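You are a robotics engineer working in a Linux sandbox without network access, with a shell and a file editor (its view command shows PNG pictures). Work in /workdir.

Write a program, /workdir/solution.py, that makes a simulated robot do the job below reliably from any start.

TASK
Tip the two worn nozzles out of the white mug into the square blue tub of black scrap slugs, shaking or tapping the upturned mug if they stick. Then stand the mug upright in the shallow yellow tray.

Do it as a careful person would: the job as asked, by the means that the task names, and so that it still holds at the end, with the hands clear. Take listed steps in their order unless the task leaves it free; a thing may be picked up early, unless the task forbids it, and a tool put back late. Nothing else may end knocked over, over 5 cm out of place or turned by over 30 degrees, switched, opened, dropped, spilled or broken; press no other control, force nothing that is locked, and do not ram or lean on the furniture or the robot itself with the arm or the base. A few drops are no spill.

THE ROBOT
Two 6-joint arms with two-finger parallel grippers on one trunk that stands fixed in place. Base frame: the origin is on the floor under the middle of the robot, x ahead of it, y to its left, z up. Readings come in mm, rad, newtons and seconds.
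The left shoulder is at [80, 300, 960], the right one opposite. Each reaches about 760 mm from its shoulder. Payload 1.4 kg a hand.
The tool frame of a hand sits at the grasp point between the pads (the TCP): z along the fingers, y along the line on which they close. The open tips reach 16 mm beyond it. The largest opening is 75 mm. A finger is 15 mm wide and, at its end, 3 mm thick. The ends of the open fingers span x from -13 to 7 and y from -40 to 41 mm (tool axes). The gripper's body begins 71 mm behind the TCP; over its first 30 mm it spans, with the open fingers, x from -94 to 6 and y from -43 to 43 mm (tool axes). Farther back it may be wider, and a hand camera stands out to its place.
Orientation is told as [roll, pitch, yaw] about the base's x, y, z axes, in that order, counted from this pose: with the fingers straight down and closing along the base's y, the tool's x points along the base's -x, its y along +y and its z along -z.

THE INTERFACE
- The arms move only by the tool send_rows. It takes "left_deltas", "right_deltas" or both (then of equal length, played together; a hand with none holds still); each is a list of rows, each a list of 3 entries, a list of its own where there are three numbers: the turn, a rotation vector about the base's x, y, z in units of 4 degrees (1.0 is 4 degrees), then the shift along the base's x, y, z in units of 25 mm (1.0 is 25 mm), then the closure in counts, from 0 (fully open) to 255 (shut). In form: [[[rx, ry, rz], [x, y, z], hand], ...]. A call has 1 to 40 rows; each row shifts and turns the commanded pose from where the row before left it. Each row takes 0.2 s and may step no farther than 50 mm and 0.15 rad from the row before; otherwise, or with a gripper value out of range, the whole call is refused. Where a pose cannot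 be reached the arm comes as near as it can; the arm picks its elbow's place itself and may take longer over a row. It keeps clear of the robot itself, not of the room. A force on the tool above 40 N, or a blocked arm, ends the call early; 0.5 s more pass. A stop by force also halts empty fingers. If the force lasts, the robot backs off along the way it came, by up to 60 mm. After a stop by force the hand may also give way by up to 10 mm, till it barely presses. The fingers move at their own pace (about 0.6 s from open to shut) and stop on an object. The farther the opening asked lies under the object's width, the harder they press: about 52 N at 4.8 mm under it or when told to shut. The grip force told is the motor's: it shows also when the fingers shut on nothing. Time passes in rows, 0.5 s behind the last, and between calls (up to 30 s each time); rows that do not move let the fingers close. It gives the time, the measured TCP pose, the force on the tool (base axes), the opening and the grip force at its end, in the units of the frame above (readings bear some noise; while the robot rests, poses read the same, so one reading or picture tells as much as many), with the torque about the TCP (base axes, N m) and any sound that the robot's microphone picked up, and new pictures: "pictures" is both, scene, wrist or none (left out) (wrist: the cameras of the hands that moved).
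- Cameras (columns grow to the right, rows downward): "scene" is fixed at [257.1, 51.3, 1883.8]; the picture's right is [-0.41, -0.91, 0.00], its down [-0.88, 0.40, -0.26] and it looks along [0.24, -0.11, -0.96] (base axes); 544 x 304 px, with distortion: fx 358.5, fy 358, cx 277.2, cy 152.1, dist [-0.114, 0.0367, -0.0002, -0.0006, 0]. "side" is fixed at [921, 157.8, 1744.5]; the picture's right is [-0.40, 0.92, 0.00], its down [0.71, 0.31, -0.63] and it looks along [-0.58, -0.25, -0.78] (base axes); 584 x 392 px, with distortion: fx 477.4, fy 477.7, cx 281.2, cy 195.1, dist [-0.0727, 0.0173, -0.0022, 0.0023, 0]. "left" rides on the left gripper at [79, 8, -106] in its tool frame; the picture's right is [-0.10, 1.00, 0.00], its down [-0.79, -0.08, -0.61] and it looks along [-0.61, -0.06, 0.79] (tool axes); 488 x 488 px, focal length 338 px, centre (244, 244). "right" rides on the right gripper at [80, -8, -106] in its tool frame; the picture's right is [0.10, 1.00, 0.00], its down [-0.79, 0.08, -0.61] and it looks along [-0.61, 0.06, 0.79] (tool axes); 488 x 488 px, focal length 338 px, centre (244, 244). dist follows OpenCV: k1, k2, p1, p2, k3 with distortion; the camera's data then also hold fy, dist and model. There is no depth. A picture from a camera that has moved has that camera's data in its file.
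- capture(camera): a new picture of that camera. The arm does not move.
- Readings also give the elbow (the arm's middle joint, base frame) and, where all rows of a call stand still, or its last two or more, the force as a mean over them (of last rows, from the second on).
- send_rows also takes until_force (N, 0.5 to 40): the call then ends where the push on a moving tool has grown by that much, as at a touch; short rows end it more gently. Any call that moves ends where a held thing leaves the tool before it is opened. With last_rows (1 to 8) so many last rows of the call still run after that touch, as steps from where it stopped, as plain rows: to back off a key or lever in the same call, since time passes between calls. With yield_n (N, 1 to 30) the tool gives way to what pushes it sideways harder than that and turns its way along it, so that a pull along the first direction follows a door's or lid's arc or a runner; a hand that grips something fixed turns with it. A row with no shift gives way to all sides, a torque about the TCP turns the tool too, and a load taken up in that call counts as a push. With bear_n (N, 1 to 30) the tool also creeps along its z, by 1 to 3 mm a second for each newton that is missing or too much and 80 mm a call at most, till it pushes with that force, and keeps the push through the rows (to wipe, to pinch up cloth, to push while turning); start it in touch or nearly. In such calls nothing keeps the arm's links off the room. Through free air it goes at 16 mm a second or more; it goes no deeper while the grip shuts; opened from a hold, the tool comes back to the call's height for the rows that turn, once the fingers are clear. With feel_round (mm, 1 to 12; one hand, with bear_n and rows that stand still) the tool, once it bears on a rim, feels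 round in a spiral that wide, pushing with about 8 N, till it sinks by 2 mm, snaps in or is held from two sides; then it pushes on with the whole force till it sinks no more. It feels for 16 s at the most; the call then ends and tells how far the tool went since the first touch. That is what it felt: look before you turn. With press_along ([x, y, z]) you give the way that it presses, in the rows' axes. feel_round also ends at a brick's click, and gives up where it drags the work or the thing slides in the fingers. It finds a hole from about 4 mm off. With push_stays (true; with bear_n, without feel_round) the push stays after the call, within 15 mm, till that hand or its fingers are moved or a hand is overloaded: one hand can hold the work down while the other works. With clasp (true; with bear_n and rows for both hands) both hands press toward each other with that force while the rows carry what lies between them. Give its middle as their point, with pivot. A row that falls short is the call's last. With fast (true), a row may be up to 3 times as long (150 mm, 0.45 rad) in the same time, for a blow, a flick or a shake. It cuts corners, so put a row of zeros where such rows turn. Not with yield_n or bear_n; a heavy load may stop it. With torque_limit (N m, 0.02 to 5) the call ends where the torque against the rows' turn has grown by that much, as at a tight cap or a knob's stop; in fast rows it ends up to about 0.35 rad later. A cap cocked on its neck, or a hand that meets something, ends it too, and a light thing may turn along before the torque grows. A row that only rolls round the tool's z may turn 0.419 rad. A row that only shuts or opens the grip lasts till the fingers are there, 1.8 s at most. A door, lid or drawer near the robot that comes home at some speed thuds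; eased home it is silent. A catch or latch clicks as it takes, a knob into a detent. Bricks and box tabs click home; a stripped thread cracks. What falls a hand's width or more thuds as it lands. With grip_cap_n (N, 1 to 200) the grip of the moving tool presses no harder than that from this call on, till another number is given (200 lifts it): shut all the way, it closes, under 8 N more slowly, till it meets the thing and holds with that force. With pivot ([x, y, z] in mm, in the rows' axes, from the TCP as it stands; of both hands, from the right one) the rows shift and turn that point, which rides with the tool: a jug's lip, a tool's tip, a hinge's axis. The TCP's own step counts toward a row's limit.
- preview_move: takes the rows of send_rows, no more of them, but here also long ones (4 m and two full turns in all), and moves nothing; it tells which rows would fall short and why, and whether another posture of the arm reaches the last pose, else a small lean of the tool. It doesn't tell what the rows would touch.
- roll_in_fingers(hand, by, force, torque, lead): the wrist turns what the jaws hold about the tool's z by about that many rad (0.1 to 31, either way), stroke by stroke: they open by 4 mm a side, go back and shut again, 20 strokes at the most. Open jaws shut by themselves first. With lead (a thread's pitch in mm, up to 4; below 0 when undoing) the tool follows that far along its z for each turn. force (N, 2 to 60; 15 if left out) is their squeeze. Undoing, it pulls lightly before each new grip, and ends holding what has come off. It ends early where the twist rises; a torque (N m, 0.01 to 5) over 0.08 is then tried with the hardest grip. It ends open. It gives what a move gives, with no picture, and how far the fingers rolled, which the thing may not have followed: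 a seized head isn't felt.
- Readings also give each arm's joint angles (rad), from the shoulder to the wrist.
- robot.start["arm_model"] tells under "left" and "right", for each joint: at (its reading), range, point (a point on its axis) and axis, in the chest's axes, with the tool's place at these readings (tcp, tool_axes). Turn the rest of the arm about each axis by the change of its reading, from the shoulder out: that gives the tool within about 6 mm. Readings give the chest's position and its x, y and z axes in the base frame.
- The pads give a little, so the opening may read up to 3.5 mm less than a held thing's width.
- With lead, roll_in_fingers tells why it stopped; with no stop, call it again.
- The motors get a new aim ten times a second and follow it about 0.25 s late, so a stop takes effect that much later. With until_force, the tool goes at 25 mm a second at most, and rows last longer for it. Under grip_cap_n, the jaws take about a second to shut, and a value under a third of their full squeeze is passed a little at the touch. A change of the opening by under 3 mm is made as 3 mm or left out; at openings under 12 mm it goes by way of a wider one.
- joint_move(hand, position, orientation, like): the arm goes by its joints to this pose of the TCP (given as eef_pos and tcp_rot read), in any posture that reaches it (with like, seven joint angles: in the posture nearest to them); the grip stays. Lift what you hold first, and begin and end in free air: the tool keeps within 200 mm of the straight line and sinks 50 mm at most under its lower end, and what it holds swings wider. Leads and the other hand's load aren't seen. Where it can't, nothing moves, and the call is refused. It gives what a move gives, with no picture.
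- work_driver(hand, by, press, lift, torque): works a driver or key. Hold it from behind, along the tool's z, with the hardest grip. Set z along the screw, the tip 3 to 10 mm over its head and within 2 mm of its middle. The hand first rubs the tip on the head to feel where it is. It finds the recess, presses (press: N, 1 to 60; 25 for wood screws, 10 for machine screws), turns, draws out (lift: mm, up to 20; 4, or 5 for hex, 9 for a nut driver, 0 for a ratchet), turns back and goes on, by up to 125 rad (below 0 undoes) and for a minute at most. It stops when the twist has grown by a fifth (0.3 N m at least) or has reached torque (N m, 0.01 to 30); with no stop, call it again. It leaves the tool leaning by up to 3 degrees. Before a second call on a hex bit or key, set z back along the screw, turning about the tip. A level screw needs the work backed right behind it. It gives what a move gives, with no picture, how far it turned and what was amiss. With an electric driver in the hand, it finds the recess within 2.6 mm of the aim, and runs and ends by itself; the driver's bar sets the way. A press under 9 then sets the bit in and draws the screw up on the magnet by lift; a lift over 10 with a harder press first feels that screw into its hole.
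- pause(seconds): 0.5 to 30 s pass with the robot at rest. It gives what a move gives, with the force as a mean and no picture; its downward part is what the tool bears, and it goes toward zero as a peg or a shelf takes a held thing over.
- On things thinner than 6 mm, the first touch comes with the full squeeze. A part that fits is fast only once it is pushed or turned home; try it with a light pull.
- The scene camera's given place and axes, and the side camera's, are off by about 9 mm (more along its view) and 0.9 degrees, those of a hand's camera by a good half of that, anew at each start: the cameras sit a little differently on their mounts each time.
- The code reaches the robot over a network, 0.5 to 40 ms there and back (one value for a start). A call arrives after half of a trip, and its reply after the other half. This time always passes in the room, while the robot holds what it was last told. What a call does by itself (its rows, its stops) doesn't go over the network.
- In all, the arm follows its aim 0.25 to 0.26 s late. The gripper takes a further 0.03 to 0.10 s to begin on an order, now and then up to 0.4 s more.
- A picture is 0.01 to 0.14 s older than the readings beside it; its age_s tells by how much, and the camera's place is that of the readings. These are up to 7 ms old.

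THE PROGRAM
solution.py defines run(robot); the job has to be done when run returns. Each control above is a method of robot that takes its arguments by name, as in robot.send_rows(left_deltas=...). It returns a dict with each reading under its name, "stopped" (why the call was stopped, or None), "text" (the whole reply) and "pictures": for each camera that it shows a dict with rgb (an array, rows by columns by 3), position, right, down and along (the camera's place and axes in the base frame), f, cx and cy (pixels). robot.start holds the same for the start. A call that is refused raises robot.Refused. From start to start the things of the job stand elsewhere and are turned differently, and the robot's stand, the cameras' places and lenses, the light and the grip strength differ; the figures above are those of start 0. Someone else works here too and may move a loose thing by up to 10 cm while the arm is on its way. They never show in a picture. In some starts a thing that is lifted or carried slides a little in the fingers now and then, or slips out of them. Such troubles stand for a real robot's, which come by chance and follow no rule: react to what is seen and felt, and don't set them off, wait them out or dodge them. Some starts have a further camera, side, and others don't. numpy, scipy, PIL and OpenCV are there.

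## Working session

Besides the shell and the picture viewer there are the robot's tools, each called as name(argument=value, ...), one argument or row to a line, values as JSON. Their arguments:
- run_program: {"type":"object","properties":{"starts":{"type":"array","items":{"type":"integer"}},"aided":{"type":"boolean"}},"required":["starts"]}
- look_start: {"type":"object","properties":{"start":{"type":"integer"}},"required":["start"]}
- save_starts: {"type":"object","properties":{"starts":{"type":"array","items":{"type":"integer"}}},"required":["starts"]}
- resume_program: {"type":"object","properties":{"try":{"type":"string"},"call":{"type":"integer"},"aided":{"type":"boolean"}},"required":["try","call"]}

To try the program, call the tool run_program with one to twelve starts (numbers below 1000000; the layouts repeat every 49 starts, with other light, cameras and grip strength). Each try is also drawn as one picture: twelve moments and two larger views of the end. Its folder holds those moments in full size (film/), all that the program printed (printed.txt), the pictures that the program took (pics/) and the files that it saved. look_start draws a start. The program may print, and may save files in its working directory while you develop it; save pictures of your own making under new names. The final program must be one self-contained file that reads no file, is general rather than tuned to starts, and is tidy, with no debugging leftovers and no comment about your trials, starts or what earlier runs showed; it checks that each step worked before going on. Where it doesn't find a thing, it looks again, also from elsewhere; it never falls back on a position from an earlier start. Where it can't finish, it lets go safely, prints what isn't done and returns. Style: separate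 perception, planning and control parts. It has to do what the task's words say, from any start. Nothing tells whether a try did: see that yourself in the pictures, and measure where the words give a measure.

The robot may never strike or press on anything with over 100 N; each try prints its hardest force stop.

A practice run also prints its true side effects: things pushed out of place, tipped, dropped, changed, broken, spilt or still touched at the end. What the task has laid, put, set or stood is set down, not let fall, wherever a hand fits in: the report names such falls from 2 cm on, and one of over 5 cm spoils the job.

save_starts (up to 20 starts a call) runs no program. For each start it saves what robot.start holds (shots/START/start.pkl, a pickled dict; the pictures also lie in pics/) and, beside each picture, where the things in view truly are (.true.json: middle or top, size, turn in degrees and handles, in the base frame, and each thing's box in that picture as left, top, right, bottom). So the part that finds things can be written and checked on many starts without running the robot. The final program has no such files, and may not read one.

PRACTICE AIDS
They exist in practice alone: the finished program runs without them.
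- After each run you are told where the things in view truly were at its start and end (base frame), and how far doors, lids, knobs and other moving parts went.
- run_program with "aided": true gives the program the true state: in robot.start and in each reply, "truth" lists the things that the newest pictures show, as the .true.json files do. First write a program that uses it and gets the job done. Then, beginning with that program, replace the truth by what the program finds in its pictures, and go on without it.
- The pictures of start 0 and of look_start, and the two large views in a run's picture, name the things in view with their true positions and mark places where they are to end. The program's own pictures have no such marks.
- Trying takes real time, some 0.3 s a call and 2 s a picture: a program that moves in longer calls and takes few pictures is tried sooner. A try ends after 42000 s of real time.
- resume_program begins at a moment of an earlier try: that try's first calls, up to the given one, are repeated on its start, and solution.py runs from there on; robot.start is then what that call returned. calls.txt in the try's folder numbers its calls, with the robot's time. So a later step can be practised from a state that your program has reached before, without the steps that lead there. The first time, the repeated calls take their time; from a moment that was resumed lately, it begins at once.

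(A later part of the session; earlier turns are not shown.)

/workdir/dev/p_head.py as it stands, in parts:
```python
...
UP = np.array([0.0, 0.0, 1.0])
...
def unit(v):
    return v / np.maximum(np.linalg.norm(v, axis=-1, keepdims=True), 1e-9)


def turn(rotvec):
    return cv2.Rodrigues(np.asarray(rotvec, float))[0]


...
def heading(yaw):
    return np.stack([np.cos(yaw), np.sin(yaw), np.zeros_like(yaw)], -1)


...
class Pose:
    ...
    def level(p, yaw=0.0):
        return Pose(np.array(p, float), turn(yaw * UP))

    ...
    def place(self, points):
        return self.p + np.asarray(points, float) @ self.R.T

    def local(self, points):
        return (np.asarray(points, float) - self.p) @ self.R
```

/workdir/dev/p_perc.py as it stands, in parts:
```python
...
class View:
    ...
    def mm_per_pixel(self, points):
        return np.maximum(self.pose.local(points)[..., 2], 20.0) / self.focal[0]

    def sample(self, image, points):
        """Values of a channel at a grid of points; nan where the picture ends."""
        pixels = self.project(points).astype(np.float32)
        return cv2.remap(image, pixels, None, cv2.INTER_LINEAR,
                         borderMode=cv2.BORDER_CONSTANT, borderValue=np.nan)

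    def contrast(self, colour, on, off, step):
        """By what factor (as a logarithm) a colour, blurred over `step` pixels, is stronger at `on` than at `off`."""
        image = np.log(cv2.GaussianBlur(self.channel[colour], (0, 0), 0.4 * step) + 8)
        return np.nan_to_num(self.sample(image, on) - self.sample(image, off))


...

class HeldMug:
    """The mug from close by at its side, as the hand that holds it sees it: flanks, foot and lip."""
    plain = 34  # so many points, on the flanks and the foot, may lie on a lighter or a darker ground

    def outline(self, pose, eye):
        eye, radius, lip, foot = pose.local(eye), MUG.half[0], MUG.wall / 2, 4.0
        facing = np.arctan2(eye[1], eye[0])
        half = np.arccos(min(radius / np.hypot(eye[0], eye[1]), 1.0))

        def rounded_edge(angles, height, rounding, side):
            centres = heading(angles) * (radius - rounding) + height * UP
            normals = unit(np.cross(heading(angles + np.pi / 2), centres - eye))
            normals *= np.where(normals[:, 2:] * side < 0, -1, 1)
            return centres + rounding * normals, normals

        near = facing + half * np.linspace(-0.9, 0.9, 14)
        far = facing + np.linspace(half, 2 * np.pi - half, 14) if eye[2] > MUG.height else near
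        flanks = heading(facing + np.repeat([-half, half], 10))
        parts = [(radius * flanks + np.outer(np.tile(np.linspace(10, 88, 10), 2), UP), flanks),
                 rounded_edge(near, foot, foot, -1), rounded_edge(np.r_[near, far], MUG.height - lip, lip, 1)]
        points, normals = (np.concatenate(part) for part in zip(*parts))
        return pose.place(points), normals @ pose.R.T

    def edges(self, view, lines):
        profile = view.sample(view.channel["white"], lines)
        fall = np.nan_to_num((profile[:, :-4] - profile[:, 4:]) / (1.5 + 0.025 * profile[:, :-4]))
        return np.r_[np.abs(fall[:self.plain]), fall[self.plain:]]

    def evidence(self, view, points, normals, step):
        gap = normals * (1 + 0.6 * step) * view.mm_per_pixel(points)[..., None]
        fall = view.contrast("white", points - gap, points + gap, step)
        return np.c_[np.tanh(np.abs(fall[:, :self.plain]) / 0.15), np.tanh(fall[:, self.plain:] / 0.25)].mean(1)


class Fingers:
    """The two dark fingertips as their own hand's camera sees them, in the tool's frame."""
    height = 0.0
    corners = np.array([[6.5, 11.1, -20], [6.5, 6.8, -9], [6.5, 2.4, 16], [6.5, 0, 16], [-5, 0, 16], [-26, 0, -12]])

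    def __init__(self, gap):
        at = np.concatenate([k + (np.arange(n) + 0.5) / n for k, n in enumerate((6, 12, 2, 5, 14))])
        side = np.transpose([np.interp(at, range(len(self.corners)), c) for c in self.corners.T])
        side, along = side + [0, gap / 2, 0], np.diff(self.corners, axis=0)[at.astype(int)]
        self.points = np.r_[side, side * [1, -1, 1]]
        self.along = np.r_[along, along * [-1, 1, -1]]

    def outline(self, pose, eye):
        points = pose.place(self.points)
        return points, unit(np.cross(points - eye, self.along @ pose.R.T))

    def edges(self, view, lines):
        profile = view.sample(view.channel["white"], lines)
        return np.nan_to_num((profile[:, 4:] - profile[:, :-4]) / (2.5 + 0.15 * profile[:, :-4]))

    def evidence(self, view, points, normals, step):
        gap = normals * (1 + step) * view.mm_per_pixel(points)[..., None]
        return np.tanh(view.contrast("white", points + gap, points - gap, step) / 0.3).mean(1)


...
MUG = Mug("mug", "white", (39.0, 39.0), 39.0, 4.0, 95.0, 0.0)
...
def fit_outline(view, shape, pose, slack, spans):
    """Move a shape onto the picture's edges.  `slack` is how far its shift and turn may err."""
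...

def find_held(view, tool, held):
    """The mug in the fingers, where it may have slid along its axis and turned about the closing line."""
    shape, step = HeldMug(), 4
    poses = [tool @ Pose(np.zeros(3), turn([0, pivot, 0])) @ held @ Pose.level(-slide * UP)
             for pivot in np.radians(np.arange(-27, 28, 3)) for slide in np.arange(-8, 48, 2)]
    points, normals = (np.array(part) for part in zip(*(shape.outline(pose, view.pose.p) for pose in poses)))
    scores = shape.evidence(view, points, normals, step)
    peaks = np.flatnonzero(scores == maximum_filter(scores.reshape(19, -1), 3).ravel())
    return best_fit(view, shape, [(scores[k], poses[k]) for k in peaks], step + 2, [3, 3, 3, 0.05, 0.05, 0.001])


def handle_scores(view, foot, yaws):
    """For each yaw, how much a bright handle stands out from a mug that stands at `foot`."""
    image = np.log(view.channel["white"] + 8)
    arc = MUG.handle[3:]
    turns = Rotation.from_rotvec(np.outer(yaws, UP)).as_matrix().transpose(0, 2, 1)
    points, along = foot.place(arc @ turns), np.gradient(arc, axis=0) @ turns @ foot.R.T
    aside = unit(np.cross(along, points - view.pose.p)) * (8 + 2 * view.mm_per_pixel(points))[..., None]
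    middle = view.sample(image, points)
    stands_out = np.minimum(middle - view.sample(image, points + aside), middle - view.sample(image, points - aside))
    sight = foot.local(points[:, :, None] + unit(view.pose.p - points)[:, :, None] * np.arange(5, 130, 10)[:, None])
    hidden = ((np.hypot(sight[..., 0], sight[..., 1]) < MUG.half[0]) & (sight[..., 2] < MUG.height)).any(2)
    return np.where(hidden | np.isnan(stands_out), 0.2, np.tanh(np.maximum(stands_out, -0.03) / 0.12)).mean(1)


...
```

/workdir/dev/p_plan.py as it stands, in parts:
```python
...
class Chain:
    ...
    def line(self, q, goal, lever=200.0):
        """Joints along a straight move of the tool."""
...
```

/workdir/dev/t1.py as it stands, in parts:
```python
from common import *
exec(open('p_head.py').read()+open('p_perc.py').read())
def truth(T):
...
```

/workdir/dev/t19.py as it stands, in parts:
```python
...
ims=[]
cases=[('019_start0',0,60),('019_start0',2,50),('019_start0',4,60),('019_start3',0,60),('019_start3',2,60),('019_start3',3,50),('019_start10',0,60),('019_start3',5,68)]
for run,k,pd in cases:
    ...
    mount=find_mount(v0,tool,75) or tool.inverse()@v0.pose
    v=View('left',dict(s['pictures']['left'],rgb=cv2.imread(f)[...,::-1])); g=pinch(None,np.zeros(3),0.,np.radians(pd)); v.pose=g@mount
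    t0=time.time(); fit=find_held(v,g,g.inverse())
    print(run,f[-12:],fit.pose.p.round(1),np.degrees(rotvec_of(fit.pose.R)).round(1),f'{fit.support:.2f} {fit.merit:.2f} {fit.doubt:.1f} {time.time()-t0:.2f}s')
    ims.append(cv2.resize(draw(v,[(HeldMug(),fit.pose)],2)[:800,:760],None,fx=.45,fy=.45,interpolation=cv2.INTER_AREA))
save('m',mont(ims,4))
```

View /workdir/v/m.png

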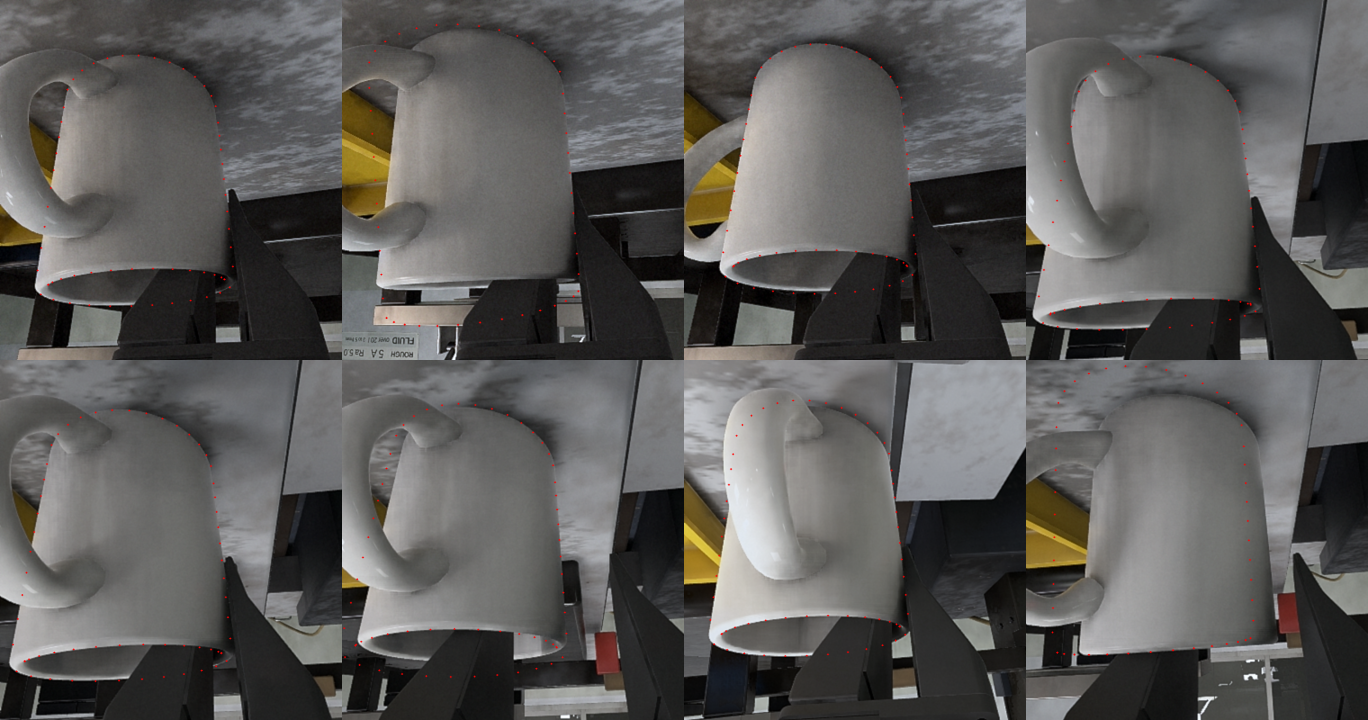

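```bash
cd /workdir/dev && python - <<'E'
s=open('p_perc.py').read()
a=s.index('class HeldMug'); b=s.index('class Fingers:')
s=s[:a]+'''class HeldMug:
    """The mug as the hand that holds it sees it: flanks, foot and lip, but for what handle and fingers hide."""

    def __init__(self, pose, eye):
        self.shown = np.ones(60, bool)
        sight = self.outline(pose, eye)[0] - eye
        handle = pose.place(MUG.handle) - eye
        share = np.minimum(handle @ sight.T / (sight ** 2).sum(1), 1)
        self.shown = np.linalg.norm(share[..., None] * sight - handle[:, None], axis=2).min(0) > 10
        self.on_lip = (np.arange(60) >= 34)[self.shown]

    def outline(self, pose, eye):
        eye, radius, lip, foot = pose.local(eye), MUG.half[0], MUG.wall / 2, 4.0
        facing = np.arctan2(eye[1], eye[0])
        half = np.arccos(min(radius / np.hypot(eye[0], eye[1]), 1.0))

        def rounded_edge(angles, height, rounding, side):
            centres = heading(angles) * (radius - rounding) + height * UP
            normals = unit(np.cross(heading(angles + np.pi / 2), centres - eye))
            normals *= np.where(normals[:, 2:] * side < 0, -1, 1)
            return centres + rounding * normals, normals

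        near = facing + half * np.linspace(-0.9, 0.9, 18)
        far = facing + np.linspace(1.2 * half, 2.7, 8) if eye[2] > MUG.height else near[-8:]
        flanks = heading(facing + np.repeat([-half, half], 10))
        parts = [(radius * flanks + np.outer(np.tile(np.linspace(10, 90, 10), 2), UP), flanks),
                 rounded_edge(near[2:-2], foot, foot, -1), rounded_edge(np.r_[near, far], MUG.height - lip, lip, 1)]
        points, normals = (np.concatenate(part)[self.shown] for part in zip(*parts))
        return pose.place(points), normals @ pose.R.T

    def edges(self, view, lines):
        """The lip is lighter than what lies beyond it; elsewhere the ground may be lighter or darker."""
        profile = view.sample(view.channel["white"], lines)
        fall = np.nan_to_num((profile[:, :-4] - profile[:, 4:]) / (1.5 + 0.025 * profile[:, :-4]))
        return np.where(self.on_lip[:, None], fall, np.abs(fall))

    def evidence(self, view, points, normals, step):
        gap = normals * (1 + 0.6 * step) * view.mm_per_pixel(points)[..., None]
        fall = view.contrast("white", points - gap, points + gap, step)
        return np.tanh(np.where(self.on_lip, fall, np.abs(fall)) / 0.2).mean(1)


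'''+s[b:]
a=s.index('def find_held'); b=s.index('def handle_scores(')
s=s[:a]+'''def find_held(view, tool, held):
    """The mug in the fingers, where it may have slid along its axis and turned about the closing line."""
    shape, fits = HeldMug(tool @ held, view.pose.p), []
    for pivot in np.radians(np.arange(-20, 21, 4)):
        poses = [tool @ Pose(np.zeros(3), turn([0, pivot, 0])) @ held @ Pose.level(-slide * UP)
                 for slide in np.arange(-10, 48, 1.5)]
        points, normals = (np.array(part) for part in zip(*(shape.outline(pose, view.pose.p) for pose in poses)))
        likeliest = poses[np.argmax(shape.evidence(view, points, normals, 4))]
        fits.append(fit_outline(view, shape, likeliest, [3, 3, 3, 0.05, 0.05, 0.001], (16, 12, 8, 5, 3, 2)))
    return max(fits, key=lambda fit: fit.merit)


'''+s[b:]
open('p_perc.py','w').write(s)
E
sed -i "s/(HeldMug(),fit.pose)/(HeldMug(fit.pose,v.pose.p),fit.pose)/; s/g=pinch(None,np.zeros(3),0.,np.radians(pd))/g=Pose.level(np.zeros(3),np.pi+.3)@pinch(None,np.zeros(3),0.,np.radians(pd))/; s/('019_start3',3,50)/('019_start3',4,50)/; s/('019_start3',5,68)/('019_start3',6,50)/" t19.py; python t19.py
```

```text
019_start0 010_left.png [-6.4  0.5 -1.9] [1.5 1.9 0.1] 0.70 0.77 0.4 0.12s
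019_start0 066_left.png [-5.6 -4.3  1.5] [-1.8  2.1 -0.1] 0.85 0.81 0.3 0.12s
019_start0 118_left.png [-5.8 -0.2 -8.8] [ 0.7  1.1 -0.1] 0.76 0.83 0.5 0.12s
019_start3 009_left.png [-5.6  0.7  0.3] [ 1.6  1.8 -0. ] 0.75 0.79 0.3 0.13s
019_start3 036_left.png [-7.   0.7 -3.3] [1.5 2.4 0.2] 0.75 0.80 0.4 0.13s
019_start3 062_left.png [-5.6 -2.6  3.9] [-0.3  2.1  0. ] 0.73 0.76 0.5 0.12s
019_start10 009_left.png [-9.8  4.7 -7.2] [ 2.7  1.2 -0. ] 0.81 0.86 0.4 0.13s
019_start3 089_left.png [-9.2 -2.9  0.3] [0.2 3.  0. ] 0.73 0.70 0.4 0.13s
```

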